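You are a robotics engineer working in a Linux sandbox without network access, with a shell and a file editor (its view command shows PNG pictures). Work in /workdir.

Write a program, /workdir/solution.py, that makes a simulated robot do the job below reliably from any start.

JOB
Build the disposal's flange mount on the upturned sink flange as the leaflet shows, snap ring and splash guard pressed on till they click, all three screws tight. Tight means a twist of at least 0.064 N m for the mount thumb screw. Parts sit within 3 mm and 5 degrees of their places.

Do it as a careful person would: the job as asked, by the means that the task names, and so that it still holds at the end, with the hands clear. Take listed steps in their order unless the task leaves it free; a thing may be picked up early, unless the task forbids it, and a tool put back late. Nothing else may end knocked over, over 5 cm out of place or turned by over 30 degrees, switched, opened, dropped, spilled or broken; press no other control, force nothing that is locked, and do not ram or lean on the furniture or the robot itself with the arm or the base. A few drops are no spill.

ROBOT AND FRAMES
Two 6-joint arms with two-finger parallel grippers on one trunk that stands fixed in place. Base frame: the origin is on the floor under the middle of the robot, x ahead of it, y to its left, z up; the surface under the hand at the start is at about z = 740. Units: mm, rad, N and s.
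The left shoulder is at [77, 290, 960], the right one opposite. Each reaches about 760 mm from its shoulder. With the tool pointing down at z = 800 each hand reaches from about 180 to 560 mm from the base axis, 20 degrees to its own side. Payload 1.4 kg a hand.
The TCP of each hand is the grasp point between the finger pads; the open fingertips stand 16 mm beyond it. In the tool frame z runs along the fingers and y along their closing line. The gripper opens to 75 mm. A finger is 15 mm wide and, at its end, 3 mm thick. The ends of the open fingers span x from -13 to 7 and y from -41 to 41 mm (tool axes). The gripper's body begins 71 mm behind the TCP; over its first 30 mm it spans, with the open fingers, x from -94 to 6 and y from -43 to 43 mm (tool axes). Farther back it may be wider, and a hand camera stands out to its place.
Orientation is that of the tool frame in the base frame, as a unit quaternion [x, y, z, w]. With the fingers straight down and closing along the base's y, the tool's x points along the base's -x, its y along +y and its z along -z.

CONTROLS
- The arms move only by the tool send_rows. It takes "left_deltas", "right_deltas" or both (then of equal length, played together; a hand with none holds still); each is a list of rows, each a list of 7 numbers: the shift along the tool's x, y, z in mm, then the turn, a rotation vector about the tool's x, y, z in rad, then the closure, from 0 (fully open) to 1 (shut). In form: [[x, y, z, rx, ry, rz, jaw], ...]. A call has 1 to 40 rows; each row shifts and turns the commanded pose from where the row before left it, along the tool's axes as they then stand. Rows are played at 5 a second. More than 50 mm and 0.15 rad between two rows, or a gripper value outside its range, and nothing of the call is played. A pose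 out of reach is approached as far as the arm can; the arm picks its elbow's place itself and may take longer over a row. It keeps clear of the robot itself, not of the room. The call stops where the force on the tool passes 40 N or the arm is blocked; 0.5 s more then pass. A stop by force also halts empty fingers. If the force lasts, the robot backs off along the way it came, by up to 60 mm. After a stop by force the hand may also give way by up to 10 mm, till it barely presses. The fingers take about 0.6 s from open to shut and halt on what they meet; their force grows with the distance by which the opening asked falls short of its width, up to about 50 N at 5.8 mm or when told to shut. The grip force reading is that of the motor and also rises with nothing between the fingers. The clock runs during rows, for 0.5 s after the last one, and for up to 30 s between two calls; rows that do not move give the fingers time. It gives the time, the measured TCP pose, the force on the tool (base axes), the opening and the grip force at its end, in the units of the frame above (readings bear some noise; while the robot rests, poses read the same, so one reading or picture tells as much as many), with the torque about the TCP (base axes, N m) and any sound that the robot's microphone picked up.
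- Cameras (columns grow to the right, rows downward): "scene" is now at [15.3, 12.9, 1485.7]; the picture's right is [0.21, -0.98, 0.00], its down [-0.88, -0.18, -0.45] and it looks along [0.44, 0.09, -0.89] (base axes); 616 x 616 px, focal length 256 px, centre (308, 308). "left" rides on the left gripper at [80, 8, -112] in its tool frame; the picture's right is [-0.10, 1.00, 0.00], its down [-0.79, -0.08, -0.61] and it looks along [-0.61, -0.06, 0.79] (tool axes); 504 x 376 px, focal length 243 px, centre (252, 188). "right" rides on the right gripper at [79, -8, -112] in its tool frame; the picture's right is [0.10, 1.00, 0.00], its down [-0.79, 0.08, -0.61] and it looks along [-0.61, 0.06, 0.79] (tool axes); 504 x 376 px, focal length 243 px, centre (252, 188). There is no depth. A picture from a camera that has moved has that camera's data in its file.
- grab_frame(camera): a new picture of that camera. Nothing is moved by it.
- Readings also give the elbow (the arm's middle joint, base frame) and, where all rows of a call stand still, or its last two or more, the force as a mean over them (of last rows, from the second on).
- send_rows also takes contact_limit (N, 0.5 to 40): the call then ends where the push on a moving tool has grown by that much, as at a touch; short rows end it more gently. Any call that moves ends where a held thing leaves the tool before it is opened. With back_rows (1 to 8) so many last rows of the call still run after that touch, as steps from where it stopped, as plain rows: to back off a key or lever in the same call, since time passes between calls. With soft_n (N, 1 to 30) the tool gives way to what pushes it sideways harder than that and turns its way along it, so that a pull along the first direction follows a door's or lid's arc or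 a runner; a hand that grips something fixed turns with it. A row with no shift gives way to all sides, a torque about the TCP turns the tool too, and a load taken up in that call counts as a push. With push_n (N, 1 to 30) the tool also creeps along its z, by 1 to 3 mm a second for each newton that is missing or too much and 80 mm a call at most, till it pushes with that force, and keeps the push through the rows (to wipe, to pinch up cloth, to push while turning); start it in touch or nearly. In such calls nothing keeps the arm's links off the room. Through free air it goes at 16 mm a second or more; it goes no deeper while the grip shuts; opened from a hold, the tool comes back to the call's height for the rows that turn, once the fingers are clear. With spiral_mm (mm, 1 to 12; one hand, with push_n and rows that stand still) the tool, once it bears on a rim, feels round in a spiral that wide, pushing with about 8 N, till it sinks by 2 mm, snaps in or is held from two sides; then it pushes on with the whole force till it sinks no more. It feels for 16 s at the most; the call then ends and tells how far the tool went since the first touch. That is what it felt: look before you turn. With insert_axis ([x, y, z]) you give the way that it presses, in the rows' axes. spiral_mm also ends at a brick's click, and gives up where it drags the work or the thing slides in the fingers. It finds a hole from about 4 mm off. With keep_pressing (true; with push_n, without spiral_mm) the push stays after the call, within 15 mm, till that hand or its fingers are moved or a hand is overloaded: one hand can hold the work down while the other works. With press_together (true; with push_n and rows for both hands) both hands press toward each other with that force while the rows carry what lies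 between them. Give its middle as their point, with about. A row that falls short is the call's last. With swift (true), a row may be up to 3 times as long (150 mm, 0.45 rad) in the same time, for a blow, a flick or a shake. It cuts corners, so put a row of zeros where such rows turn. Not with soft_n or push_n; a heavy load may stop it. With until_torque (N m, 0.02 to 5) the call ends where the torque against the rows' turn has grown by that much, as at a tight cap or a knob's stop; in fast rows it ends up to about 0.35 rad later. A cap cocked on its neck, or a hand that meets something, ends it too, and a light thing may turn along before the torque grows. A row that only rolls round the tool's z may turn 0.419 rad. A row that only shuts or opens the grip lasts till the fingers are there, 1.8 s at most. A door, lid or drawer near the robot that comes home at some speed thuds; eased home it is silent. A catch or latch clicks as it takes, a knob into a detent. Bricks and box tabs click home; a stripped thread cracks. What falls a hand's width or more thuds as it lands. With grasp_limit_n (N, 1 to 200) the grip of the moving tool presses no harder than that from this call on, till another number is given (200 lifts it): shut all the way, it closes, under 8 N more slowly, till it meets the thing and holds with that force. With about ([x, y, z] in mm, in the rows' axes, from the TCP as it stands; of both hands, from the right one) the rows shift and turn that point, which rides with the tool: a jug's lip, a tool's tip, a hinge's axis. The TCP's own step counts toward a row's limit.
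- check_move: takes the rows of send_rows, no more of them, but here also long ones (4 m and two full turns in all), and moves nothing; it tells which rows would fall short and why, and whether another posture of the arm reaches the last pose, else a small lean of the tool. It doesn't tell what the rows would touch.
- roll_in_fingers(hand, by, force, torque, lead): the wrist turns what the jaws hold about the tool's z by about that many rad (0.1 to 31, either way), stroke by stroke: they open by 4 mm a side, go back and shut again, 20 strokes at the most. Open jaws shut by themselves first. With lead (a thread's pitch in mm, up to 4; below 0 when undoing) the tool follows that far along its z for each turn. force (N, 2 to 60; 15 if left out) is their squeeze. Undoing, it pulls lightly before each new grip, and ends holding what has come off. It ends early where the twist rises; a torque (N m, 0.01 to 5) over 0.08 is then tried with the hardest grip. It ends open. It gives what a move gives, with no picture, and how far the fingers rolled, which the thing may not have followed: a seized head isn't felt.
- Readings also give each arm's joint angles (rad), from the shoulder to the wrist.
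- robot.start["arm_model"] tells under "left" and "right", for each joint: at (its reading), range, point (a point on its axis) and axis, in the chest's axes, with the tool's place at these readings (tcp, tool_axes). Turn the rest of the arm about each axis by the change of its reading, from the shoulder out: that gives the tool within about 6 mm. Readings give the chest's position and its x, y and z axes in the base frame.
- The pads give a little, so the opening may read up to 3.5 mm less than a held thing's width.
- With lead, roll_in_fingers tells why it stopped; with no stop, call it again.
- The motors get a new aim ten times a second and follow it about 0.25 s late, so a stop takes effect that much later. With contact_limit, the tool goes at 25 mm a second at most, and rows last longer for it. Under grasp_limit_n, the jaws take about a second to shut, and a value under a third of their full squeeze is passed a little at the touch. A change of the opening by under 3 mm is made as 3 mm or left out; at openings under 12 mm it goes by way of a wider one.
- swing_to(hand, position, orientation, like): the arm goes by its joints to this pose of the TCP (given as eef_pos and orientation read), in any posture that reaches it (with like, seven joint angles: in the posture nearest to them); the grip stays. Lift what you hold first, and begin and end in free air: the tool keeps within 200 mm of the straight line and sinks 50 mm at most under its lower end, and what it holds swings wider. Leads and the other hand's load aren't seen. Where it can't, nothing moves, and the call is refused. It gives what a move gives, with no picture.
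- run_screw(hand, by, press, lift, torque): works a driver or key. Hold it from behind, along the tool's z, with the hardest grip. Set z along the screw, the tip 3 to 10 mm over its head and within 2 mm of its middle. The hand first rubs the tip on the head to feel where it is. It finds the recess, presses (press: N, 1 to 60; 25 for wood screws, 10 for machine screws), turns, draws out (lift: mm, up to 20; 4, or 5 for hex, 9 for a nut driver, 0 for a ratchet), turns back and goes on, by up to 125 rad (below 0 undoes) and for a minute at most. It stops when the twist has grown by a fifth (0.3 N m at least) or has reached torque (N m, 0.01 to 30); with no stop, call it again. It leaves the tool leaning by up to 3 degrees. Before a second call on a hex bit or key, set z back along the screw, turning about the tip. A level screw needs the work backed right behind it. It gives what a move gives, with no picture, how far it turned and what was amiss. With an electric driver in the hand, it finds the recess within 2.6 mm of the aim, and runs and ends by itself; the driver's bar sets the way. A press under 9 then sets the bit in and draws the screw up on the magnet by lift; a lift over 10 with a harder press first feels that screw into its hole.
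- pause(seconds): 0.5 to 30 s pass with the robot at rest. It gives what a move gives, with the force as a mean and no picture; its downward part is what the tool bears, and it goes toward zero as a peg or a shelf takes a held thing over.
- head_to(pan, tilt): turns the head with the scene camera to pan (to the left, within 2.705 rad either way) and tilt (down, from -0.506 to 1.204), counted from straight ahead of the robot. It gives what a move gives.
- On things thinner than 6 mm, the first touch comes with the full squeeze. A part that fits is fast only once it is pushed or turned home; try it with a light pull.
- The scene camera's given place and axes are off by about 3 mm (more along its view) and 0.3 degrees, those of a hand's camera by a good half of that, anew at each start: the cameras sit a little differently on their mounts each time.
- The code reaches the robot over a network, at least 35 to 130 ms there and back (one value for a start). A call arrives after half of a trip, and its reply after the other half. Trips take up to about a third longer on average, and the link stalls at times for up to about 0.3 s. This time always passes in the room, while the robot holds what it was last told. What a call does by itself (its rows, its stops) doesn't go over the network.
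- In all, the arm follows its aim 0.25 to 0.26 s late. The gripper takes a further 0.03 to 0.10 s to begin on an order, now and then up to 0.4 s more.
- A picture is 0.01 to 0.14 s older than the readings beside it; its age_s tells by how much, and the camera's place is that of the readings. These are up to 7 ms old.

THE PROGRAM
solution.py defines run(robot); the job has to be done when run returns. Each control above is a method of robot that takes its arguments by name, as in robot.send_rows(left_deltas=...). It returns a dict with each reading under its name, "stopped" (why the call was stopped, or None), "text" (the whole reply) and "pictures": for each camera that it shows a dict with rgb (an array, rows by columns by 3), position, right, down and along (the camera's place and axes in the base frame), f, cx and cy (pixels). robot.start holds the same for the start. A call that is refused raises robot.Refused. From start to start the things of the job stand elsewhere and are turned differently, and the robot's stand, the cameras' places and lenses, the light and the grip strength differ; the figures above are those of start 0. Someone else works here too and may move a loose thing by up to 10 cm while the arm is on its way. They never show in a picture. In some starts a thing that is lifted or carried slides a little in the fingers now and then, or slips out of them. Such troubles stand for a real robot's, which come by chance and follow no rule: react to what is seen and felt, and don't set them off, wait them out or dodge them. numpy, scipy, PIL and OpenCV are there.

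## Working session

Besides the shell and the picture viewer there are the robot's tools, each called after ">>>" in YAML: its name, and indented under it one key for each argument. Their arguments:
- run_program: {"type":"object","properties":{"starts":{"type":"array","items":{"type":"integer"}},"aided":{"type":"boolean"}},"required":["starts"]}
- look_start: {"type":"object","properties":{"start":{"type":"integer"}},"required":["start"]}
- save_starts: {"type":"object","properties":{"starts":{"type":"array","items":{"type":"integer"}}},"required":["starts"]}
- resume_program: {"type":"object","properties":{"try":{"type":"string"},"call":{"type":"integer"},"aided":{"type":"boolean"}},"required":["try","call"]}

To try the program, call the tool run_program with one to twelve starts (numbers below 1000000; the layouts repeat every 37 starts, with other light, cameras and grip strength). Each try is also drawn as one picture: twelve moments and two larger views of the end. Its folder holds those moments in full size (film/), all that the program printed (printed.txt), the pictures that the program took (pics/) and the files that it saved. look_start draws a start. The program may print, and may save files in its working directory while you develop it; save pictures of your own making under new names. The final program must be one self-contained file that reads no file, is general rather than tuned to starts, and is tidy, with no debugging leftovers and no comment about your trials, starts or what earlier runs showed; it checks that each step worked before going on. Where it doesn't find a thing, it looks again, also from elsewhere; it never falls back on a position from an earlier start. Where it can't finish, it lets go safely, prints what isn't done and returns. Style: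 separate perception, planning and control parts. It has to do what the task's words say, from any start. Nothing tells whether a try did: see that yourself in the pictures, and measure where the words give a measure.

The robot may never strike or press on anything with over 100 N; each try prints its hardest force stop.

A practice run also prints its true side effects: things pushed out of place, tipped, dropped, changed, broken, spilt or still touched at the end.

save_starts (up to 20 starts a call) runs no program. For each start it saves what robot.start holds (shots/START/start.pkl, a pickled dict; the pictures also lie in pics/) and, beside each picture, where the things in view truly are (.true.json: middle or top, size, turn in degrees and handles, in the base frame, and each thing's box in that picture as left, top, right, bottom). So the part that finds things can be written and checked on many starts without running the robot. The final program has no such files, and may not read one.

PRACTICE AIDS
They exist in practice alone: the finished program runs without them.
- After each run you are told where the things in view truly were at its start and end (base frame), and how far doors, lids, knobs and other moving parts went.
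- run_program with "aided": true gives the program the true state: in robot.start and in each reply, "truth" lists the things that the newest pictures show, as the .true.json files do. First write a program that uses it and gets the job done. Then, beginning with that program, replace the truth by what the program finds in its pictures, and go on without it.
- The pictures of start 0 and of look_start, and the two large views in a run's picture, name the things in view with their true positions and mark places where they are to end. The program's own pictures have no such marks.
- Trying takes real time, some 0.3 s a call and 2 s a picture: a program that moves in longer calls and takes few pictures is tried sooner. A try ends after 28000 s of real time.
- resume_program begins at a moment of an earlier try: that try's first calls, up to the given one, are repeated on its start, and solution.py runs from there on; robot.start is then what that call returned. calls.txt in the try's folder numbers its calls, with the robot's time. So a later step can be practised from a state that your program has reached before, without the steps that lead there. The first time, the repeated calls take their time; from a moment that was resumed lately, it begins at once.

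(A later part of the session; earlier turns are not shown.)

```bash
cd /workdir; cat src/d_find.py src/e_bench.py
```

```text
# ======================================================================
# Perception: finding things
# ======================================================================

def likely_places(view, shape, frame, reach, count, keys=False):
    """The best few places within reach of a pose, at its height and attitude, by the edges around them."""
    coarse = float(np.clip(1.7 * view.focal / norm(view.eye - frame[:3, 3]), 1.0, 3.0))
    smooth = cv2.GaussianBlur(view.channels, (0, 0), 0.8 * coarse)
    slopes = np.stack(np.gradient(smooth, axis=(1, 0)), -1) * coarse
    step, tile = round(2 * coarse), 24
    pixels = np.stack(np.meshgrid(np.arange(0, view.size[0], step), np.arange(0, view.size[1], step)), -1) + 0.5
    places = view.ground(pixels, frame[2, 3])
    wanted = np.linalg.norm(places - frame[:3, 3], axis=-1) < reach
    scores = np.zeros(wanted.shape, np.float32)
    for top, left in itertools.product(range(0, scores.shape[0], tile), range(0, scores.shape[1], tile)):
        area = np.s_[top:top + tile, left:left + tile]
        spots = places[area][wanted[area]]
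        if not len(spots):
            continue
        rows, _, out = view.expect(shape, pose(frame, spots.mean(0)), clip=False)
        used = np.flatnonzero((rows[:, 13] == 0) | keys)
        used = used[np.linspace(0, len(used) - 1, min(len(used), 56)).astype(int)]
        looks, out = rows[used, 9:12], out[used]
        at = view.project(spots[:, None] + rows[used, :3] @ frame[:3, :3].T)
        seen, index = view.shows(at), np.clip(at, 0, view.size - 1).astype(int)
        slope = slopes[index[..., 1], index[..., 0]]
        across = -np.einsum("gncd,nd->gnc", slope, out)
        along = np.linalg.norm(np.einsum("gncd,nd->gnc", slope, out[:, ::-1] * [1, -1]), axis=2)
        edge = np.where(looks.any(1), (across * looks).sum(2), np.linalg.norm(across, axis=2))
        votes = np.clip((edge - along) / 0.012, 0, 1) * seen
        scores[area][wanted[area]] = votes.sum(1) / np.maximum(seen.sum(1), 0.75 * len(used))
    peaks = np.flatnonzero((scores == cv2.dilate(scores, np.ones((5, 5)))) & (scores > 0.15))
    peaks = peaks[np.argsort(-scores.flat[peaks])[:count]]
    return [(scores.flat[peak], pose(frame, places.reshape(-1, 3)[peak])) for peak in peaks]


def search(view, shape, frame, reach, leeway, others=(), count=5, keys=False):
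    """Fits of a shape within reach of a pose, the best first."""
    fits = [fit_shape(view, shape, place, leeway, (4, 3, 2, 1.5, 1, 1), others, keys=keys)
            for _, place in likely_places(view, shape, frame, reach, count, keys)]
    return sorted((fit for fit in fits if fit.has_colour(others)), key=lambda fit: -fit.merit)


def find_board(view, near, others=()):
    """The board's fit, turned as nearly like the given pose as its square allows, or None."""
    def fit_from(frame):
        return fit_shape(view, BOARD, laid(frame, TABLE), [30, 30, 15, 0.06, 0.06, 0.15],
                         (8, 6, 4, 3, 2, 1.5, 1, 1), others)

    best = fit_shape(view, BOARD, near, [6, 6, 4, 0.02, 0.02, 0.03], others=others, prior=laid(near, TABLE))
    if best.merit < 0.65:
        best = max(best, fit_from(near), key=lambda fit: fit.merit)
    if best.merit < 0.58:
        places = [place for yaw in np.arange(-40, 50, 10) * DEG
                  for place in likely_places(view, BOARD, level(*near[:2, 3], TABLE, yaw_of(near) + yaw), 280, 2, True)]
        places = sorted(places, key=lambda place: -place[0])[:4]
        best = max([best] + [fit_from(frame) for _, frame in places], key=lambda fit: fit.merit)
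    return best if best.merit > 0.5 and best.support > 0.58 else None


def label_signs(fit):
    """For each side of the board, from -y round to -x, how much it looks like the labelled one; 0 if unseen."""
    signs, along = np.zeros(4), np.r_[np.arange(-60, 60, 2), np.arange(-96, -87), np.arange(88, 97)]
    face = np.array([(x, -100, z) for x in along for z in range(10, 22, 2)], float)
    for side in range(4):
        frame = fit.frame @ turn(z=side * math.pi / 2)
        towards, points = apply(inverse(frame), fit.view.eye) - (0, -100, 15), apply(frame, face)
        warmth, seen = fit.view.sample(fit.view.project(points)[None])[0, :, 1], fit.view.sees(points)
        middle, ends = warmth[seen & (np.abs(face[:, 0]) < 70)], warmth[seen & (np.abs(face[:, 0]) > 70)]
        if -towards[1] > 0.2 * norm(towards) and len(middle) > 100 and len(ends) > 30:
            signs[side] = np.median(ends) - np.median(middle) - 0.045
    return signs


def tray_points(view):
    """Places on the table that the green trays cover."""
    green = cv2.erode((view.channels[..., 2] > 0.07).astype(np.uint8), np.ones((5, 5))) > 0
    rows, columns = np.nonzero((green & ~view.blocked)[::3, ::3])
    points = view.ground(3.0 * np.c_[columns, rows], TABLE + 4)
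    return points[np.linalg.norm(points - view.eye, axis=1) < 600, :2]


def fit_held(view, shape, tool, held, gripped, others=()):
    """Fits a thing that may have slid or swivelled between the fingertips.

    What the picture leaves open, such as the distance of a screw whose head the fingers hide, is taken from
    how it was gripped.
    """
    pivot, swivel = tool @ shift(2, 0, 11), 0.03 if shape.tabs else 0.15
    firm = [0.3, 1.5, 1, 0.03, 0.04, 0.001] if shape is SCREW else [0.8, 0.8, 0.8, 0.03, 0.03, swivel]

    def fit_from(frame, spreads, loose=shape is not SCREW):
        if loose:
            return fit_shape(view, shape, frame, [4, 2, 4, 0.06, 0.1, swivel], spreads, others, pivot=pivot)
        return fit_shape(view, shape, frame, firm, spreads, others, tool @ gripped, pivot)

    fits = [fit_from(tool @ held, (4, 2.5, 1.5, 1, 1))]
    if fits[0].support < 0.7:
        for slide, *angles in itertools.product((0, -5, 5), (0, -0.08, 0.08), (0, -0.12, 0.12), (0,)):
            frame = pivot @ shift(slide, 0, 0) @ turn(*angles) @ inverse(pivot) @ tool @ held
            fits.append(fit_from(frame, (4, 2.5, 1.5, 1)))
    free = max(fits, key=lambda fit: fit.merit)
    best = fit_from(free.frame, (2, 1.5, 1, 1), loose=False)
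    if best.support < free.support - 0.15:
        LOG('      free fit taken %.2f %.2f' % (best.support, free.support))  # dev
        best = free
    turned = read_turn(best, np.zeros(360), others) if shape is GUARD else None
    if turned is not None:
        best.frame = turned
    return best


def swept(section, azimuth=0.0):
    """Points given by radius and height, at each degree round the z axis."""
    angle = azimuth + np.arange(360) * DEG
    return np.stack([np.outer(section[:, 0], np.cos(angle)), np.outer(section[:, 0], np.sin(angle)),
                     np.outer(section[:, 1], np.ones(360))], -1).reshape(-1, 3)


def mark_profile(fit, others=()):
    """For each degree by which the ring may be turned from its pose, how well its mark stands out there."""
    view, shape, frame = fit.view, fit.shape, fit.frame
    section, azimuth, half = shape.mark
    local = swept(section, azimuth)
    eye, points = apply(inverse(frame), view.eye), apply(frame, local)
    behind = eye + (local - eye) * (eye[2] + 1) / (eye[2] - local[:, 2:])
    free = (view.sees(points, others) & ~shape.hides(behind, eye, slack=-0.8, count=1)).reshape(-1, 360)
    unlike = (view.sample(view.project(points).reshape(-1, 360, 2)) - fit.colour(others, 30)) / [0.1, 0.09, 0.045]
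    unlike[..., 0] = np.maximum(unlike[..., 0], 0)
    alike = (np.exp(-0.5 * (unlike ** 2).sum(2)) * free).sum(0)
    half = round(half / DEG)

    def window(first, last):
        total, count = (sum(np.roll(row, -k) for k in range(first, last + 1)) for row in (alike, free.sum(0)))
        return total / np.maximum(count, 1), count / len(section) / (last - first + 1)

    (inside, share), (before, share_before), (after, share_after) = (
        window(1 - half, half - 1), window(-2 * half - 3, -half - 2), window(half + 2, 2 * half + 3))
    profile = (inside - (before + after) / 2 - 0.3 * np.abs(before - after)) \
        * np.sqrt(np.minimum(share, np.minimum(share_before, share_after)))
    return np.tile(profile.reshape(shape.folds, -1).sum(0), shape.folds)


def slit_profile(fit, others=()):
    """For each degree by which the guard may be turned from its pose, how well its eight slits show there."""
    view, frame = fit.view, fit.frame
    local = swept(np.array([(radius, 3.0) for radius in range(12, 30)]))
    points = apply(frame, local)
    free = view.sees(points, others) & ~GUARD.hides(local, apply(inverse(frame), view.eye), slack=-1.5, count=2)
    free = free.reshape(-1, 360)
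    free &= np.roll(free, 5, 1) & np.roll(free, -5, 1)
    colour = view.sample(view.project(points).reshape(-1, 360, 2))
    line = ((colour - (np.roll(colour, 5, 1) + np.roll(colour, -5, 1)) / 2) * free[..., None]).mean(0)
    return 3 * np.tile(np.linalg.norm(line, axis=1).reshape(8, -1).sum(0), 8)


def read_turn(fit, profile, others=()):
    """Adds a view's evidence to a profile; gives the turned pose once the profile has one clear peak, else None."""
    shape = fit.shape
    profile += slit_profile(fit, others) if shape is GUARD else mark_profile(fit, others)
    peak, period = profile.argmax(), 360 / shape.folds
    rival = profile[np.abs(wrap(np.arange(360) - peak, period)) > min(20, period / 4)].max()
    LOG('      profile', peak, 'peak %.2f rival %.2f' % (profile[peak], rival))  # dev
    if profile[peak] < 0.25 or profile[peak] < 1.6 * rival:
        return None
    frame = fit.frame @ turn(z=wrap(peak, period) * DEG)
    if shape in (GASKET, MOUNTING_RING):
        frame = fit_shape(fit.view, shape, frame, [2, 2, 2, 0.02, 0.02, 0.06], (2.5, 1.5, 1, 1), others).frame
    return frame


class Bench:
    """What is known of the things on the table.

    Loose parts are kept as sightings, each a score and a pose; mounted parts as their poses on the board,
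    and the screws as their heights in the lugs of the mounting ring.
    """

    def __init__(self, parts):
        self.board, self.trays = None, np.zeros((0, 2))
        self.sightings, self.mounted, self.screws = {part: [] for part in parts}, {}, {}

    @property
    def ring_yaw(self):
        """How the mounting ring is turned on the board."""
        return yaw_of(self.mounted[MOUNTING])

    @ring_yaw.setter
    def ring_yaw(self, yaw):
        self.mounted[MOUNTING] = level(*self.mounted[MOUNTING][:3, 3], yaw)

    def foot(self, lug=None):
        """The frame on the table under the neck, or under a lug."""
        if lug is None:
            return self.board
        return self.board @ turn(z=self.ring_yaw + lug) @ shift(LUG_RING, 0, 0)

    def place_of(self, part, lug=None):
        return self.board @ self.mounted[part] if lug is None else self.foot(lug) @ shift(0, 0, self.screws[lug])

    def stack(self, without=None):
        """The board and what is on it, but for one part or one lug's screw, as shapes with their poses."""
        return ([(BOARD, self.board)]
                + [(part.shape, self.place_of(part)) for part in self.mounted if part is not without]
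                + [(SCREW, self.place_of(THUMB_SCREW, lug)) for lug in self.screws if lug != without])

    def around(self, frame):
        """The things that a hand has to keep clear of when it takes the part at this pose."""
        return self.stack() + [(part.resting_shape, place) for part, sightings in self.sightings.items()
                               for score, place in sightings if score > 0.6 and norm(place[:2, 3] - frame[:2, 3]) > 30]

    def see_board(self, view, others=(), near=None):
        """Fits the board and notes its pose; None if it is not in view."""
        if near is None:
            near, others = self.board, list(others) + self.stack()[1:]
        fit = find_board(view, near, others)
        LOG('      board', fit and 'sup %.2f merit %.2f %s' % (fit.support, fit.merit, fmt(fit.frame)), TRUE('flange'))  # dev
        if fit:
            SHOW(view, 'board', [(BOARD, fit.frame)])  # dev
            self.board = fit.frame
        return fit

    def track_board(self, view, others=()):
        """The same from close by, where little of it shows, after a short move of the hand."""
        fit = fit_shape(view, BOARD, self.board, [2, 2, 1, 0.006, 0.006, 0.008], (3, 2, 1.2, 1),
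                        list(others) + self.stack()[1:])
        LOG('      track', 'sup %.2f share %.2f key %.2f %s' % (fit.support, fit.share, fit.keyed, fmt(fit.frame)), TRUE('flange'))  # dev
        if fit.support < 0.6 or fit.share < 0.15:
            return self.see_board(view, others)
        SHOW(view, 'track', [(BOARD, fit.frame)])  # dev
        self.board = fit.frame
        return fit

    def see_mounted(self, view, part, lug=None, play=3.0):
        """Fits a mounted part near its noted place, in a view in which the board has been seen."""
        leeway = [1.0, 1.0, play, 0.03, 0.03, part.leeway(0, True)[5]]
        fit = fit_shape(view, part.shape, self.place_of(part, lug), leeway,
                        others=self.stack(part if lug is None else lug))
        LOG('      mounted', part.name, 'sup %.2f share %.2f' % (fit.support, fit.share), fmt(inverse(self.board) @ fit.frame), TRUE(part.name, True))  # dev
        SHOW(view, 'mounted', [(part.shape, fit.frame)])  # dev
        return fit

    def see_lugs(self, view, others=()):
        """Notes how the mounting ring, with its screws, is turned now; tells whether that is clear."""
        shape = mounting_ring_shape([(lug, height - MOUNTING.seat) for lug, height in self.screws.items()])
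        others = list(others) + [thing for thing in self.stack(MOUNTING) if thing[0] is not SCREW]
        fits = []
        for change in sorted(range(-56, 57, 7), key=abs):
            frame = self.board @ level(0, 0, MOUNTING.seat, self.ring_yaw + change * DEG)
            fits.append(fit_shape(view, shape, frame, [1, 1, 0.15, 0.002, 0.002, 0.05], others=others))
            if fits[-1].keyed > 0.6:
                break
        best = max(fits, key=lambda fit: fit.keyed)
        rival = max([fit.keyed for fit in fits if abs(yaw_of(inverse(best.frame) @ fit.frame)) > 8 * DEG] + [0.23])
        clear = best.keyed > min(0.45, 1.3 * rival)
        if clear:
            self.mounted[MOUNTING] = laid(inverse(self.board) @ best.frame, MOUNTING.seat)
        LOG('      lugs', 'sup %.2f key %.2f rival %.2f n %d' % (best.support, best.keyed, rival, len(fits)), fmt(inverse(self.board) @ best.frame), TRUE('mounting ring', True))  # dev
        SHOW(view, 'lugs', [(MOUNTING_RING, best.frame)])  # dev
        return clear

    def note(self, part, frame, score):
        """Adds a sighting, which replaces those at the same place and inherits their scores."""
        score += self.forget(part, frame)
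        self.sightings[part].append((score, frame))

    def forget(self, part, frame):
        same = [norm(place[:2, 3] - frame[:2, 3]) < 25 for _, place in self.sightings[part]]
        score = sum(score for (score, _), here in zip(self.sightings[part], same) if here)
        self.sightings[part] = [sighting for sighting, here in zip(self.sightings[part], same) if not here]
        return score

    def find(self, view, part, near, reach, count=5):
        """The good fits of a loose part within reach of a point, the best first, one for each place."""
        found = []
        for fit in search(view, part.resting_shape, shift(*near[:2], TABLE + part.lying), reach, part.leeway(10),
                          self.stack(), count):
            place = fit.frame[:3, 3]
            if (fit.support > 0.55 and fit.merit > 0.45 and norm(place[:2] - self.board[:2, 3]) > 90 and place[0] < 700
                    and all(norm(place - other.frame[:3, 3]) > 25 for other in found)):
                found.append(fit)
                LOG('      found', part.name, 'sup %.2f merit %.2f' % (fit.support, fit.merit), fmt(fit.frame), TRUE(part.name))  # dev
        SHOW(view, 'find', [(part.resting_shape, fit.frame) for fit in found])  # dev
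        return found

    def scan(self, view, near, parts):
        """Notes the trays and the loose parts that a wide view shows."""
        self.trays = np.vstack([self.trays, tray_points(view)])
        for part in parts:
            for fit in self.find(view, part, near, 330, 14 if part.shape is SCREW else 6):
                self.note(part, fit.frame, fit.merit)

    def refit(self, view, part, frame):
        """A loose part's pose, from a view close to where it was last seen; None if it is not there."""
        shape, others = part.resting_shape, self.stack()
        fits = [fit_shape(view, shape, frame, part.leeway(4, True), others=others)]
        if fits[0].support < 0.7:
            fits += search(view, shape, frame, 20, part.leeway(6, True), others, 4, keys=True)
        fit = max(fits, key=lambda fit: fit.merit)
        LOG('      refit', part.name, 'sup %.2f first %.2f share %.2f' % (fit.support, fits[0].support, fit.share), fmt(fit.frame), TRUE(part.name))  # dev
        SHOW(view, 'refit', [(shape, fit.frame)])  # dev
        return fit.frame if fit.support > 0.5 and fit.has_colour(others) else None
```

```bash
cd /workdir; cat src/g_arm.py src/h_plan.py
```

```text
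# ======================================================================
# Planning: the arm's model
# ======================================================================

def twist(axis, point, angle):
    matrix = rotation(axis * angle)
    return pose(matrix, point - matrix @ point)


class Kinematics:
    """One arm as its motors read it: a turret, three joints in a plane, and a wrist."""

    def __init__(self, model, chest):
        self.moving = [i for i, axis in enumerate(model["axis"]) if norm(axis) > 0.5]
        self.rest, self.limits, points, axes = (np.array(model[k], float)[self.moving]
                                                for k in ("at", "range", "point", "axis"))
        self.points, self.axes = points + chest, axes / np.linalg.norm(axes, axis=1, keepdims=True)
        self.tool = pose(Rotation.from_matrix(np.array(model["tool_axes"]).T).as_matrix(),
                         np.array(model["tcp"]) + chest)
        self.base = self.points[0]
        along = np.linalg.lstsq(np.c_[self.axes[4], -self.axes[5]], self.points[5] - self.points[4], rcond=None)[0]
        wrist = self.points[4] + along[0] * self.axes[4]
        self.wrist = apply(inverse(self.tool), wrist)
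        self.ahead = np.cross(self.axes[1], UP)
        chain = np.diff([*self.points[:4], wrist], axis=0)
        self.links = chain @ self.ahead + 1j * chain[:, 2]

    def forward(self, joints):
        """The tool's pose, and a point on each joint's axis with that axis."""
        frame, points, axes = np.eye(4), [], []
        for point, axis, angle in zip(self.points, self.axes, joints - self.rest):
            points.append(apply(frame, point))
            axes.append(frame[:3, :3] @ axis)
            frame = frame @ twist(axis, point, angle)
        return frame @ self.tool, np.array(points), np.array(axes)

    def solve(self, target):
        """The joint angles for a pose with the elbow up, or None beyond the arm's length."""
        wrist = apply(target, self.wrist) - self.base
        heading = math.atan2(wrist[1], wrist[0])
        ahead = np.array([math.cos(heading), math.sin(heading), 0])
        pointing, resting = target[:3, 2], self.tool[:3, 2]
        pitch = -np.angle(complex(pointing @ ahead, pointing[2]) / complex(resting @ self.ahead, resting[2]))
        span = complex(wrist @ ahead, wrist[2]) - self.links[0] - self.links[3] * np.exp(-1j * pitch)
        upper, fore, length = abs(self.links[1]), abs(self.links[2]), abs(span)
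        if not 30 < length < upper + fore - 0.01:
            return None
        raised = np.angle(span) + math.acos((upper ** 2 + length ** 2 - fore ** 2) / (2 * upper * length))
        shoulder = -wrap(raised - np.angle(self.links[1]))
        elbow = -wrap(np.angle((span - upper * np.exp(1j * raised)) / self.links[2])) - shoulder
        turret = wrap(heading - math.atan2(self.ahead[1], self.ahead[0])) * self.axes[0, 2]
        left = rotation(self.axes[1] * -pitch) @ rotation(self.axes[0] * -turret) @ target[:3, :3]
        swing = math.atan2(np.cross(resting, left[:, 2]) @ self.axes[4], resting @ left[:, 2])
        roll = rotation_vector(rotation(self.axes[4] * -swing) @ left @ self.tool[:3, :3].T) @ self.axes[5]
        joints = self.rest + [turret, shoulder, elbow, pitch - shoulder - elbow, swing, roll]
        joints[5] = wrap(joints[5])
        return joints

    def margin(self, joints):
        """How far the joints are from their limits and the elbow from being straight."""
        if joints is None:
            return -1.0
        return min((joints - self.limits[:, 0]).min(), (self.limits[:, 1] - joints).min(), joints[2] - 0.3)


class Calibration:
    """Learns where the tool truly is from pictures of the board, which lies level on the table.

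    Unknown are the joints' zeros, the wrist's sag, the shoulder's pose, the camera's mount and the board's place.
    """

    SPREAD = np.array([0.005, 0.02, 0.02, 0.05, 0.05, 0.025, 0.007, 0.007,
                       3, 3, 5, 0.008, 0.012, 0.002, 0.6, 0.6, 0.8, 0.002, 0.002, 0.002])
    EXPECTED = np.array([0, 0.018, -0.01, 0, 0, 0, 0.011, 0.019, 0, 0, 0, 0, -0.012, 0, 0, 0, 0, 0, 0, 0])
    SLACK = np.array([0.0033, 0.0005, 0, 0.0002, 0.0008, 0.0008])
    NOISE = np.diag(np.array([0.8, 0.8, 1.2, 0.003, 0.003, 0.003]) ** 2)

    def __init__(self, kinematics, mount):
        self.kinematics, self.mount = kinematics, mount
        self.forget()

    def forget(self):
        self.values, self.sightings, self.board, self.misfit = self.EXPECTED.copy(), [], None, 0.0

    def _model(self, joints, way):
        tool, points, axes = self.kinematics.forward(joints)
        weight = np.cross(apply(tool, (-35, 0, -100)) - points[3:5], (0, 0, -0.01))
        load = (weight * axes[3:5]).sum(1)
        angles = self.values[:6] - self.SLACK * way
        angles[3:5] += self.values[6:8] * load
        error = shift(*self.values[8:11]) @ twist(self.values[11:14], points[0], 1.0)
        for axis, point, angle in zip(axes, points, angles):
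            error = error @ twist(axis, point, angle)
        return error @ tool, points, axes, load

    def tool(self, joints, way=0.0):
        """The tool's true pose; way tells, from -1 to 1, in which direction each motor last pulled."""
        return self._model(joints, way)[0]

    def camera(self, tool):
        return tool @ nudged(self.mount, self.values[14:20])

    def joints_for(self, target, way=0.0, passes=3):
        """The joint angles that truly bring the tool to a pose, or None."""
        joints = self.kinematics.solve(target)
        for _ in range(passes):
            if joints is None:
                return None
            joints = self.kinematics.solve(
                self.kinematics.forward(joints)[0] @ inverse(self.tool(joints, way)) @ target)
        return joints

    def learn(self, joints, way, fit):
        """Takes in a fit of the board, seen at these joint angles."""
        covariance = 3 * np.linalg.inv(fit.information + 1e-4 * np.eye(6)) + self.NOISE
        if self.board is None:
            self.board = level(*fit.frame[:2, 3], TABLE, yaw_of(fit.frame))
        self.sightings.append((joints, way, inverse(fit.view.camera) @ fit.frame, np.linalg.inv(covariance)))
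        for robust in (False, False, True, True):
            self._improve(robust)

    def agree_with(self, other):
        """Shifts this arm's idea of the table to the other arm's, unless the board was moved in between."""
        gap = other.board[:3, 3] - self.board[:3, 3]
        if norm(gap) < 45:
            self.values[8:11] += gap
            self.board = shift(*gap) @ self.board

    def _improve(self, robust):
        count = len(self.values)
        normal = np.diag(np.r_[1 / self.SPREAD ** 2, 1e-6, 1e-6, 1e-6])
        pull = np.r_[(self.EXPECTED - self.values) / self.SPREAD ** 2, 0, 0, 0]
        self.misfit = norm((self.EXPECTED - self.values) / self.SPREAD) ** 2
        for joints, way, seen, weight in self.sightings:
            tool, points, axes, load = self._model(joints, way)
            camera = self.camera(tool)
            frame = camera @ seen
            miss, place, slope = offset(frame, self.board), frame[:3, 3], np.zeros((6, count + 3))
            slope[:, :6] = np.c_[np.cross(axes, place - points), axes].T
            slope[:, 6:8] = slope[:, 3:5] * load
            for first, basis, pivot in ((8, np.eye(3), points[0]), (14, tool[:3, :3].T, camera[:3, 3])):
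                slope[:3, first:first + 3] = basis.T
                slope[:, first + 3:first + 6] = np.c_[np.cross(basis, place - pivot), basis].T
            slope[[0, 1, 5], [count, count + 1, count + 2]] = -1
            self.misfit += miss @ weight @ miss
            if robust:
                weight = weight / (1 + miss @ weight @ miss / 20)
            normal += slope.T @ weight @ slope
            pull -= slope.T @ weight @ miss
        step = np.linalg.solve(normal, pull)
        self.values = self.values + step[:count]
        self.board = nudged(self.board, np.r_[step[count:count + 2], 0, 0, 0, step[-1]])


# ======================================================================
# Planning: grasps, viewpoints and paths
# ======================================================================

TIP = np.array([4.6, 0, 16.0])
PASSING = 900.0
CAGE = 30.0
ROUND = range(0, 360, 15)


def attitude(yaw, lean):
    """The tool pointing down, its camera side turned by yaw from the robot and its wrist leaning to that side."""
    return turn(z=yaw) @ DOWN @ turn(y=-lean)


def tips_at(point, yaw, lean, x=TIP[0]):
    return shift(*point) @ attitude(yaw, lean) @ shift(-x, 0, -TIP[2])


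def viewpoint(point, yaw, lean, distance):
    """A tool pose from which the hand's camera sees a point just short of the fingertips."""
    facing = attitude(yaw, lean)
    place = point - apply(facing, [80 - distance * math.sin(20 * DEG), 0, distance * math.cos(20 * DEG) - 112])
    return pose(facing, (*place[:2], max(place[2], TABLE + 135)))


def hand_points(opening):
    """Points on the outline of the fingers, the gripper's body and the camera, in the tool frame."""
    points = [(104, y, -108) for y in (-15, 15)]
    points += [(x, y, -71) for x in (7, -27, -60, -94) for y in (-67, -33, 0, 33, 67)]
    for z, thickness in ((16, 2), (12, 2.5), (8, 3.2), (0, 4.7), (-10, 6.6), (-20, 10), (-32, 15), (-45, 20)):
        back = min(2.6, 0.95 * z - 14)
        points += [(x, sign * (opening / 2 + y), z) for sign in (-1, 1)
                   for x, y in ((6.6, 0), (6.6, thickness), (back / 2 + 3.3, thickness / 2), (back, 1))]
    return np.array(points, float)


@dataclass
class Pinch:
    """A way to hold a ring's wall or tab, or at radius 0 a screw's head, with the fingertips at a height on the part.

    The jaws close along the radius, or edgewise, across it.
    """

    radius: float
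    azimuths: Sequence[int]
    tips: float
    opening: float
    widths: tuple
    edgewise: bool = False

    def grasps(self, lean):
        """The tool's poses on the part."""
        return [turn(z=azimuth * DEG) @ tips_at((self.radius, 0, self.tips), yaw * DEG, lean, 1 + 8 * max(0.0, lean))
                for azimuth in self.azimuths for yaw in ((0, 180) if self.edgewise else (-90, 90))]

    def holds(self, opening):
        return self.widths[0] <= opening <= self.widths[1]


@dataclass(eq=False)
class Part:
    """A loose part. Heights are those of its underside over the table.

    It lies about so high and tilted by so much. On the board it starts on at its entry, is let go at its
    lowest, and comes to rest at its seat. The spare pinch only serves to turn it where it lies.
    """

    name: str
    shape: Shape
    weight: float
    lying: float
    sway: float
    entry: float
    lowest: float
    seat: float
    pinches: Sequence[Pinch]
    spare: Optional[Pinch] = None

    @property
    def resting_shape(self):
        return SCREW_IN_SLEEVE if self.shape is SCREW else self.shape

    def leeway(self, spread, keys=False):
        turning = keys and self.shape in (GASKET, MOUNTING_RING)
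        return [spread, spread, 6, self.sway, self.sway, 0.06 if turning else 0.001]

    def yaws(self):
        """The yaws that it may have on the board, each with a cost if it is not as the leaflet shows."""
        step = 360 // self.shape.folds if self.shape.folds else ROUND.step
        return [(yaw * DEG, 0 if yaw % step == 0 else 10 + abs(wrap(yaw, step)) / 100) for yaw in ROUND]


BETWEEN_LUGS = [lug + gap for lug in (90, 210, 330) for gap in (30, 45, 60, 75, 90)]
BY_HEAD = Pinch(0, ROUND[:12], 39.5, 34, (15, 23))
FIBER_GASKET = Part("fiber gasket", GASKET, 0.3, 11, 0.08, 74, 35, 34,
                    [Pinch(74.3, [0], 5, 22, (0.7, 6)), Pinch(74.3, [0], 4, 32, (12, 20), edgewise=True)],
                    Pinch(51, ROUND[3:-2], -0.5, 34, (13, 21)))
BACKUP = Part("backup ring", BACKUP_RING, 1.6, 4, 0.03, 74, 39, 37, [Pinch(66.6, ROUND, 4.5, 22, (0.7, 6))])
MOUNTING = Part("mounting ring", MOUNTING_RING, 2.1, 4, 0.03, 74, 69, 40, [Pinch(46.6, BETWEEN_LUGS, 7, 26, (4, 11))])
SNAP = Part("snap ring", SNAP_RING, 0.2, 10, 0.12, 74, 69, 58,
            [Pinch(46.6, [0], 7, 22, (0.7, 6)), Pinch(46.6, [0], 6, 30, (10, 18), edgewise=True)],
            Pinch(44.8, ROUND[3:-2], -0.5, 22, (1.5, 7)))
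THUMB_SCREW = Part("thumb screw", SCREW, 0.3, 7, 0.02, 56, 47, 47.5, [BY_HEAD])
SPLASH_GUARD = Part("splash guard", GUARD, 0.5, 4, 0.03, 74, 68, 68, [Pinch(35.6, ROUND, 13.5, 22, (1.5, 8))])
PARTS = FIBER_GASKET, BACKUP, MOUNTING, SNAP, THUMB_SCREW, SPLASH_GUARD


class Arm:
    """Tells how well one arm can take a pose.

    Cupboards may hang beside the work, so the wrist keeps within a span that is about as wide as the trays lie.
    """

    def __init__(self, kinematics, calibration):
        self.kinematics, self.calibration, self.body = kinematics, calibration, Shape()
        self.span, self.clearance = 345.0, 9.0
        self.body.solid(-1, 9000, 0, 878, (158 - 9000, 0))
        self.body.solid(-1, 60, 0, 1060, kinematics.base[:2])

    def work_over(self, trays):
        if len(trays):
            self.span = max(self.span, np.percentile(trays[:, 1] * np.sign(self.kinematics.base[1]), 99) + 20)

    def heading(self, point):
        return math.atan2(*(point[:2] - self.kinematics.base[:2])[::-1])

    def distance(self, point):
        return norm(point[:2] - self.kinematics.base[:2])

    def body_gap(self, joints, points):
        """How near points that ride with the tool come to the robot's body."""
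        return self.body.gap(apply(self.kinematics.forward(joints)[0], points))

    def strain(self, tool, opening=0.0, obstacles=(), room=3.0):
        """0 for an easy pose, up to about 2 near the arm's limits, and infinite for one that it cannot take."""
        joints = self.calibration.joints_for(tool, passes=1)
        margin, points = self.kinematics.margin(joints), hand_points(opening)
        outside = abs(apply(tool, self.kinematics.wrist)[1]) - self.span
        if margin < 0.06 or outside > 40:
            return math.inf
        body = self.body_gap(joints, points) - self.clearance
        gap = min((shape.gap(apply(inverse(frame) @ tool, points)) for shape, frame in obstacles), default=99)
        if body < 0 or gap < room:
            return math.inf
        return sum(max(0.0, cost) for cost in (1.2 - 3 * margin, 2 - body / 8, 0.6 - 0.1 * (gap - room), outside / 15))

    def within_reach(self, tool):
        """The pose, or else the nearest one toward the middle of the arm's range; None if there is none."""
        heading = self.heading(tool[:3, 3])
        easy = self.kinematics.base[:2] + 330 * np.array([math.cos(heading), math.sin(heading)])
        way = np.array([max(easy[0], 350), np.clip(easy[1], -220, 220)]) - tool[:2, 3]
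        poses = (shift(*share * way, 0) @ tool for share in np.linspace(0, 1, 2 + int(norm(way) / 15)))
        return next((frame for frame in poses if self.strain(frame, 30) < 1.1), None)


class Transfer:
    """Plans how one arm takes a part from where it lies to one of its goals, which are given with their costs."""

    LEANS = (0, 0), (10, 0.1), (20, 0.5), (-10, 0.8), (27, 1.2), (35, 2.5)

    def __init__(self, arm, part, around_start, around_goal):
        self.arm, self.part, self.around_start, self.around_goal = arm, part, around_start, around_goal
        self.known = {}

    def _strain(self, tool, lift, opening, obstacles):
        key = (lift, opening, *np.round(tool[:3].ravel() * 100).astype(int))
            self.known[key] = self.arm.strain(tool, opening, obstacles)
            if self.known[key] < math.inf:
                self.known[key] += self.arm.strain(shift(0, 0, lift) @ tool, opening)

    def _taking(self, tool, pinch):
        return self._strain(tool, 60, pinch.opening, self.around_start)

    def _giving(self, tool, pinch):
        return self._strain(shift(0, 0, 3) @ tool, 40, 14 + pinch.widths[1], self.around_goal)

    def _easiest(self, pinches, start, goals, letting_go):
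        """The least cost, with its pinch and grasp."""
        best = math.inf, None, None
        for (lean, lean_cost), pinch in itertools.product(self.LEANS, pinches):
            effort = lean_cost + pinch.edgewise + 2.5 * (pinch is self.part.spare)
            for grasp in pinch.grasps(lean * DEG) if effort < best[0] else ():
                taking = effort + self._taking(start @ grasp, pinch)
                for goal, goal_cost in goals:
                    if taking + goal_cost < best[0]:
                        cost = taking + goal_cost + letting_go(goal @ grasp, pinch)
                        best = min(best, (cost, pinch, grasp), key=lambda option: option[0])
        return best

    def plan(self, start, goals, may_turn):
        """The cost, the pinch and the grasp; and the pose in which to lay the part down first, if that is easier."""
        part = self.part
        best = *self._easiest(part.pinches, start, goals, self._giving), None
        for angle in ROUND[1:] if may_turn and part.spare else ():
            turned = start @ turn(z=angle * DEG)
            onward = 2 + abs(wrap(angle, 360)) / 1000 + self._easiest(part.pinches, turned, goals[:1], self._giving)[0]
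            if onward < best[0]:
                first = self._easiest([*part.pinches, part.spare], start, [(turned, onward)], self._taking)
                best = min(best, (*first, turned), key=lambda option: option[0])
        return best


def plan_drag(arms, board, trays):
    """The pull toward the robot after which both arms work best on the board.

    The board keeps off the trays, and comes hardly nearer than they lie, so that it stays on the table.
    """
    def covered(frame):
        local = apply(inverse(frame), np.c_[trays, np.full(len(trays), TABLE)])
        return (np.abs(local[:, :2]).max(1) < 108).sum()

    def cost(pull):
        near, far = sorted(arm.distance(board[:3, 3] + pull) for arm in arms)
        return max(0, near - 440) + 0.7 * max(0, far - 510) + 0.1 * norm(pull) + 12 * pull.any()

    front = apply(board, [(x, y, 0) for x in (-100, 100) for y in (-100, 100)])[:, 0].min()
    room = min(board[0, 3] - 380, front - np.percentile(trays[:, 0], 1) + 30) if len(trays) else 0
    pulls = [np.zeros(3)]
    for angle in np.arange(-30, 31, 10) * DEG:
        for length in range(20, 111, 5):
            pull = -length * np.array([math.cos(angle), math.sin(angle), 0])
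            if -pull[0] > room or covered(shift(*pull) @ board) > covered(board) + 3:
                break
            pulls.append(pull)
    return min(pulls, key=cost)


def plan_hold(arm, board, pull, tips, obstacles):
    """The pinch of the neck's wall, relative to the board, by which the arm can best pull the board; or None."""
    ahead = (math.atan2(pull[1], pull[0]) - yaw_of(board)) / DEG

    def cost(option):
        tool = board @ option[0]
        return option[1] * DEG + arm.strain(tool, 22, obstacles) + arm.strain(shift(0, 0, 40) @ tool) \
            + arm.strain(shift(*pull) @ tool, 22)

    best = min(((grasp, abs(side) + lean) for side in range(-60, 61, 15) for lean in (0, 10, 20)
                for grasp in Pinch(40.5, [ahead + side], tips, 22, (2, 8)).grasps(lean * DEG)), key=cost)
    return best[0] if cost(best) < math.inf else None


def plan_presses(arm, board, ear):
    """Poses, the best first, in which the open fingertips straddle the neck as near its middle as they can."""
    def straddle(azimuth, distance, z):
        return board @ turn(z=azimuth) @ tips_at((distance, 0, z), 0, 0, 6.6)

    def cost(azimuth):
        tool = straddle(azimuth, 19, 59)
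        if min(abs(wrap(azimuth + side * 61 * DEG - ear)) for side in (-1, 1)) < 24 * DEG:
            return math.inf
        return arm.strain(tool, 75) + arm.strain(shift(0, 0, 50) @ tool, 75) + arm.distance(tool[:3, 3]) / 100

    options, chosen = sorted((cost(azimuth), azimuth) for azimuth in np.array(ROUND) * DEG), []
    for value, azimuth in options:
        if value < math.inf and all(abs(wrap(azimuth - other)) > 40 * DEG for other in chosen):
            chosen.append(azimuth)
    return [inverse(board) @ straddle(azimuth, 19, 0) for azimuth in chosen]


def over_head(head, yaw, lean):
    """The tool's pose that has a screw's head between the fingertips."""
    return tips_at(head, yaw, lean, 8 * lean)


def plan_stroke(arm, head, obstacles):
    """The tool's lean, and its yaws over the longest clockwise turn that it can give a screw's head."""
    best = 0, []
    for lean in (0, 8 * DEG, 14 * DEG):
        run = []
        for yaw in arm.heading(head) + np.arange(104, -105, -8) * DEG:
            tool = over_head(head, yaw, lean)
            fits = arm.strain(tool, 34, obstacles) + arm.strain(shift(0, 0, 30) @ tool) < math.inf
            run = run + [yaw] if fits else []
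            best = max(best, (lean, run), key=lambda option: len(option[1]))
        if len(best[1]) >= 20:
            break
    return best


def plan_lug(arm, ring, lugs, may_turn):
    """The one of these lugs on which the arm can best work, and by how much to turn the mounting ring for that."""
    def cost(option):
        lug, angle = option
        distance = arm.distance(apply(ring @ turn(z=lug + angle), (LUG_RING, 0, 0)))
        return max(0, distance - 440) + distance / 50 + 12 * bool(angle) + abs(angle) / DEG / 6

    return min(itertools.product(lugs, np.arange(-120, 121, 10) * DEG if may_turn else [0.0]), key=cost)


def plan_push(arms, ring, screws, angle):
    """How open jaws can lead a screw's head round the neck.

    Gives the arm, the tool's pose on the mounting ring, and as much of the angle as it can go; or None.
    """
    def cost(option):
        arm, grasp, awkward = option
        tools = [ring @ turn(z=way) @ grasp for way in (0, angle / 2, angle + math.copysign(12 * DEG, angle))]
        return awkward + sum(arm.strain(tool, CAGE) + arm.strain(shift(0, 0, 30) @ tool)
                             + arm.distance(tool[:3, 3]) / 300 for tool in tools)

    options = [(arm, turn(z=lug) @ over_head((LUG_RING, 0, height + BY_HEAD.tips), side + skew, lean),
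                abs(skew) + 2 * lean)
               for arm in arms for lug, height in screws.items() for side in (0, math.pi)
               for skew in (0, -20 * DEG, 20 * DEG) for lean in (0, 14 * DEG)]
    for most in (70 * DEG, 35 * DEG, 15 * DEG):
        angle = float(np.clip(angle, -most, most))
        best = min(options, key=cost)
        if cost(best) < math.inf:
            return best[0], best[1], angle
    return None
```

```bash
cd /workdir; cat src/k_hand.py
```

```text
# ======================================================================
# Control: one hand
# ======================================================================

class Trouble(Exception):
    """A step did not work."""


class OutOfReach(Trouble):
    """The arm cannot take a pose."""


class Hand:
    """Moves one tool to true poses, allowing for the arm's errors, friction and give."""

    LAG = np.array([4.5, 11, 9, 6, 8, 7]) / 1000
    STIFFNESS = np.array([80, 80, 80, 10, 10, 10]) * 1000

    def __init__(self, robot, side):
        self.robot, self.side, self.sign = robot, side, 1 if side == "left" else -1
        self.kinematics = Kinematics(robot.start["arm_model"][side], np.array(robot.start["chest position"]))
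        self._read(robot.start)
        self.aim, self.closure, self.report = self.reading, 1 - min(self.opening, 75) / 75, ""
        self.way, self.sag, self.load = np.zeros(6), np.zeros(6), None
        picture = robot.start["pictures"][side]
        axes = Rotation.from_matrix(np.c_[picture["right"], picture["down"], picture["along"]]).as_matrix()
        self.calibration = Calibration(self.kinematics, inverse(self.reading) @ pose(axes, picture["position"]))
        self.arm = Arm(self.kinematics, self.calibration)

    def _read(self, reply):
        self.reading = pose(Rotation.from_quat(reply[self.side + "_orientation"]).as_matrix(),
                            reply[self.side + "_eef_pos"])
        self.opening = reply[self.side + "_gripper_width"]
        self.force = np.array(reply[self.side + "_contact_force"])
        self.posture = [float(angle) for angle in reply[self.side + "_joint angles"]]
        self.joints = self.kinematics.solve(self.reading)
        if self.joints is None:
            self.joints = np.array(self.posture)[self.kinematics.moving]

    @property
    def tool(self):
        return self.calibration.tool(self.joints, self.way)

    def look(self):
        """A picture, taken once the arm has stopped swaying."""
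        for _ in range(6):
            before = self.reading
            self._read(self.robot.pause(seconds=0.5))
            if norm(offset(self.reading, before)[:3]) < 0.5:
                break
            LOG('      sway', offset(self.reading, before)[:3])  # dev
        picture = self.robot.grab_frame(camera=self.side)["pictures"][self.side]
        view = View(picture, self.calibration.camera(self.tool), self.side, self.opening)
        KEEP(self, view)  # dev
        return view

    def joints_for(self, target, way=None):
        joints = self.calibration.joints_for(target, self.way if way is None else way)
        if self.kinematics.margin(joints) < 0:
            raise OutOfReach(f"the {self.side} hand cannot reach {target[:3, 3].round()}")
        return joints

    def send(self, aims, rest=0, **options):
        """Plays rows through these aims, which are poses as the motors read them; tells whether all were played."""
        rows, last, pace = [], self.aim, 2.5 if options.get("swift") else 1
        for aim in aims:
            start, change = last, offset(aim, last)
            parts = math.ceil(max(1e-6, norm(change[:3]) / 45, norm(change[3:]) / 0.148) / pace)
            for part in range(1, parts + 1):
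                point = nudged(start, change * part / parts)
                step, last = inverse(last) @ point, point
                rows.append([*map(float, step[:3, 3]), *map(float, rotation_vector(step)), float(self.closure)])
        rows += [[0, 0, 0, 0, 0, 0, float(self.closure)]] * rest
        self.report = ""
        for first in range(0, len(rows), 40):
            reply = self.robot.send_rows(**{self.side + "_deltas": rows[first:first + 40]}, **options)
            self._read(reply)
            self.report += reply["text"]
            if reply["stopped"] or "out of reach" in reply["text"]:
                self.aim, self.sag = self.reading, np.zeros(6)
                self.renew_aim()
                return False
        self.aim = last
        return True

    def renew_aim(self):
        """Gives the arm its aim anew, as a stop of either hand resets the aims of both."""
        try:
            self._read(self.robot.swing_to(hand=self.side, position=self.aim[:3, 3].tolist(), like=self.posture,
                                           orientation=Rotation.from_matrix(self.aim[:3, :3]).as_quat().tolist()))
        except self.robot.Refused:
            pass

    def _give(self, joints, force, point):
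        """How far the soft joints give when the tool exerts a force at a point."""
        tool, points, axes = self.kinematics.forward(joints)
        return np.cross(axes, apply(tool, point) - points) @ force / self.STIFFNESS

    def _aim_for(self, joints):
        lift = self._give(joints, self.load.part.weight * UP, self.load.held[:3, 3]) if self.load else 0
        return self.kinematics.forward(joints + self.LAG * self.way + self.sag + lift)[0]

    def _insist(self, played):
        if played:
            return
        if "out of reach" in self.report:
            self.arm.clearance += 4
            raise OutOfReach(f"the {self.side} hand fell short")
        raise Trouble(f"the {self.side} hand was stopped")

    def follow(self, path, rest=1, **options):
        """Moves through joint angles, each motor leading by what its friction takes."""
        aims, farthest = [], self.joints
        for joints in path:
            change = joints - farthest
            moving = (change * self.way > 0) | (np.abs(change) > 0.002)
            self.way, farthest = np.where(moving, np.sign(change), self.way), np.where(moving, joints, farthest)
            aims.append(self._aim_for(joints))
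        return self.send(aims, rest, **options)

    def move(self, *targets, stride=25.0):
        """Goes straight from pose to pose."""
        path = []
        for start, target in zip((self.tool, *targets), targets):
            change = offset(target, start)
            count = max(1, math.ceil(norm(change[:3]) / stride), math.ceil(norm(change[3:]) * 250 / stride))
            path += [self.joints_for(nudged(start, change * k / count)) for k in range(1, count + 1)]
        self._insist(self.follow(path))

    def rise(self, height, stride=25.0):
        """Goes up by a height, and toward the robot as far as the arm's length makes it."""
        above = shift(0, 0, height) @ self.tool
        if self.kinematics.margin(self.calibration.joints_for(above, self.way)) < 0.02:
            above = self.arm.within_reach(above)
        if above is None:
            raise OutOfReach(f"the {self.side} hand cannot rise")
        self.move(above, stride=stride)

    def lift_to(self, height):
        if self.tool[2, 3] < height - 5:
            self.rise(height - self.tool[2, 3])

    def swing(self, target, stride=25.0):
        """Goes to a pose by the joints, never sinking under the lower end, and bowing out round the robot's body."""
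        start, goal, first = self.joints, self.joints_for(target), self.tool
        count = max(1, math.ceil(norm(target[:3, 3] - first[:3, 3]) / stride),
                    math.ceil(np.abs(goal - start).max() * 250 / stride))
        outline = np.vstack([hand_points(self.opening), *([self.load.outline] if self.load else [])])
        room = min(22, self.arm.body_gap(start, outline), self.arm.body_gap(goal, outline)) - 2

        def waypoint(share, bow):
            joints = start + (goal - start) * share
            frame = shift(bow * math.sin(math.pi * share), 0, 0) @ self.calibration.tool(joints)
            frame[2, 3] = max(frame[2, 3], min(first[2, 3], target[2, 3]))
            moved = self.calibration.joints_for(frame)
            return moved if self.kinematics.margin(moved) > 0 else joints

        for bow in range(0, 101, 20):
            path = [waypoint(k / count, bow) for k in range(1, count)]
            if all(self.arm.body_gap(joints, outline) > room for joints in path):
                break
        if bow: LOG('      bow', bow)  # dev
        self._insist(self.follow(path + [goal]))

    def travel(self, target, height=PASSING):
        """Goes up to a clear height, across, and down to a pose."""
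        self.lift_to(height)
        above = shift(0, 0, max(0.0, height - target[2, 3])) @ target
        if self.kinematics.margin(self.calibration.joints_for(above, self.way)) < 0.02:
            above = self.arm.within_reach(above)
        if above is None:
            raise OutOfReach(f"the {self.side} hand cannot reach {target[:3, 3].round()}")
        self.swing(above)
        if not np.allclose(above, target):
            self.move(target)

    def settle(self, target, tolerance=0.5, run_up=15.0, tries=5, point=(0, 0, 0)):
        """Comes down on a pose again and again, till the given point of the tool stops on its mark."""
        change = self.joints_for(target) - self.joints_for(shift(0, 0, run_up) @ target)
        way = np.where(np.abs(change) > 0.004, np.sign(change), [1, 1, -1, -1, 1, 1])
        goal = self.joints_for(target, way)
        start = goal - way * np.maximum(np.abs(change), [0.012, 0.025, 0.025, 0.02, 0.02, 0.02])
        for attempt in range(tries):
            lifted = shift(0, 0, max(0.0, target[2, 3] + run_up / 2 - self.tool[2, 3])) @ self.tool
            self._insist(self.follow([self.joints_for(lifted), start - 0.004 * way]))
            self.way = way
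            self._insist(self.send([self._aim_for(start + (goal - start) * k / 3) for k in range(4)], 1))
            self.sag = self.sag + (goal - self.joints) / min(3.0, attempt + 1.3)
            self.sag /= max(1.0, np.abs(self.sag).max() / 0.025)
            miss = apply(self.tool, point) - apply(target, point)
            LOG('      settle', attempt, 'miss', miss, 'f', self.force, 'sag', self.sag * 1000)  # dev
            if norm(miss[:2]) < tolerance and abs(miss[2]) < 2 * tolerance:
                return

    def bear(self, targets, forces, rest=1):
        """Leans on poses with forces, by aiming as far beyond them as the soft joints give."""
        path = [self.joints_for(target) for target in targets]
        return self.send([self.kinematics.forward(joints + self._give(joints, force, TIP))[0]
                          for joints, force in zip(path, forces)], rest)

    def grip(self, opening, force=200):
        self.closure, self.sag = 1 - opening / 75, np.zeros(6)
        self.send([], 1, grasp_limit_n=force)

    def park(self):
        home = pose(DOWN, (290, self.sign * 330, 960))
        if norm(self.tool[:3, 3] - home[:3, 3]) > 40:
            self.travel(home)
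```

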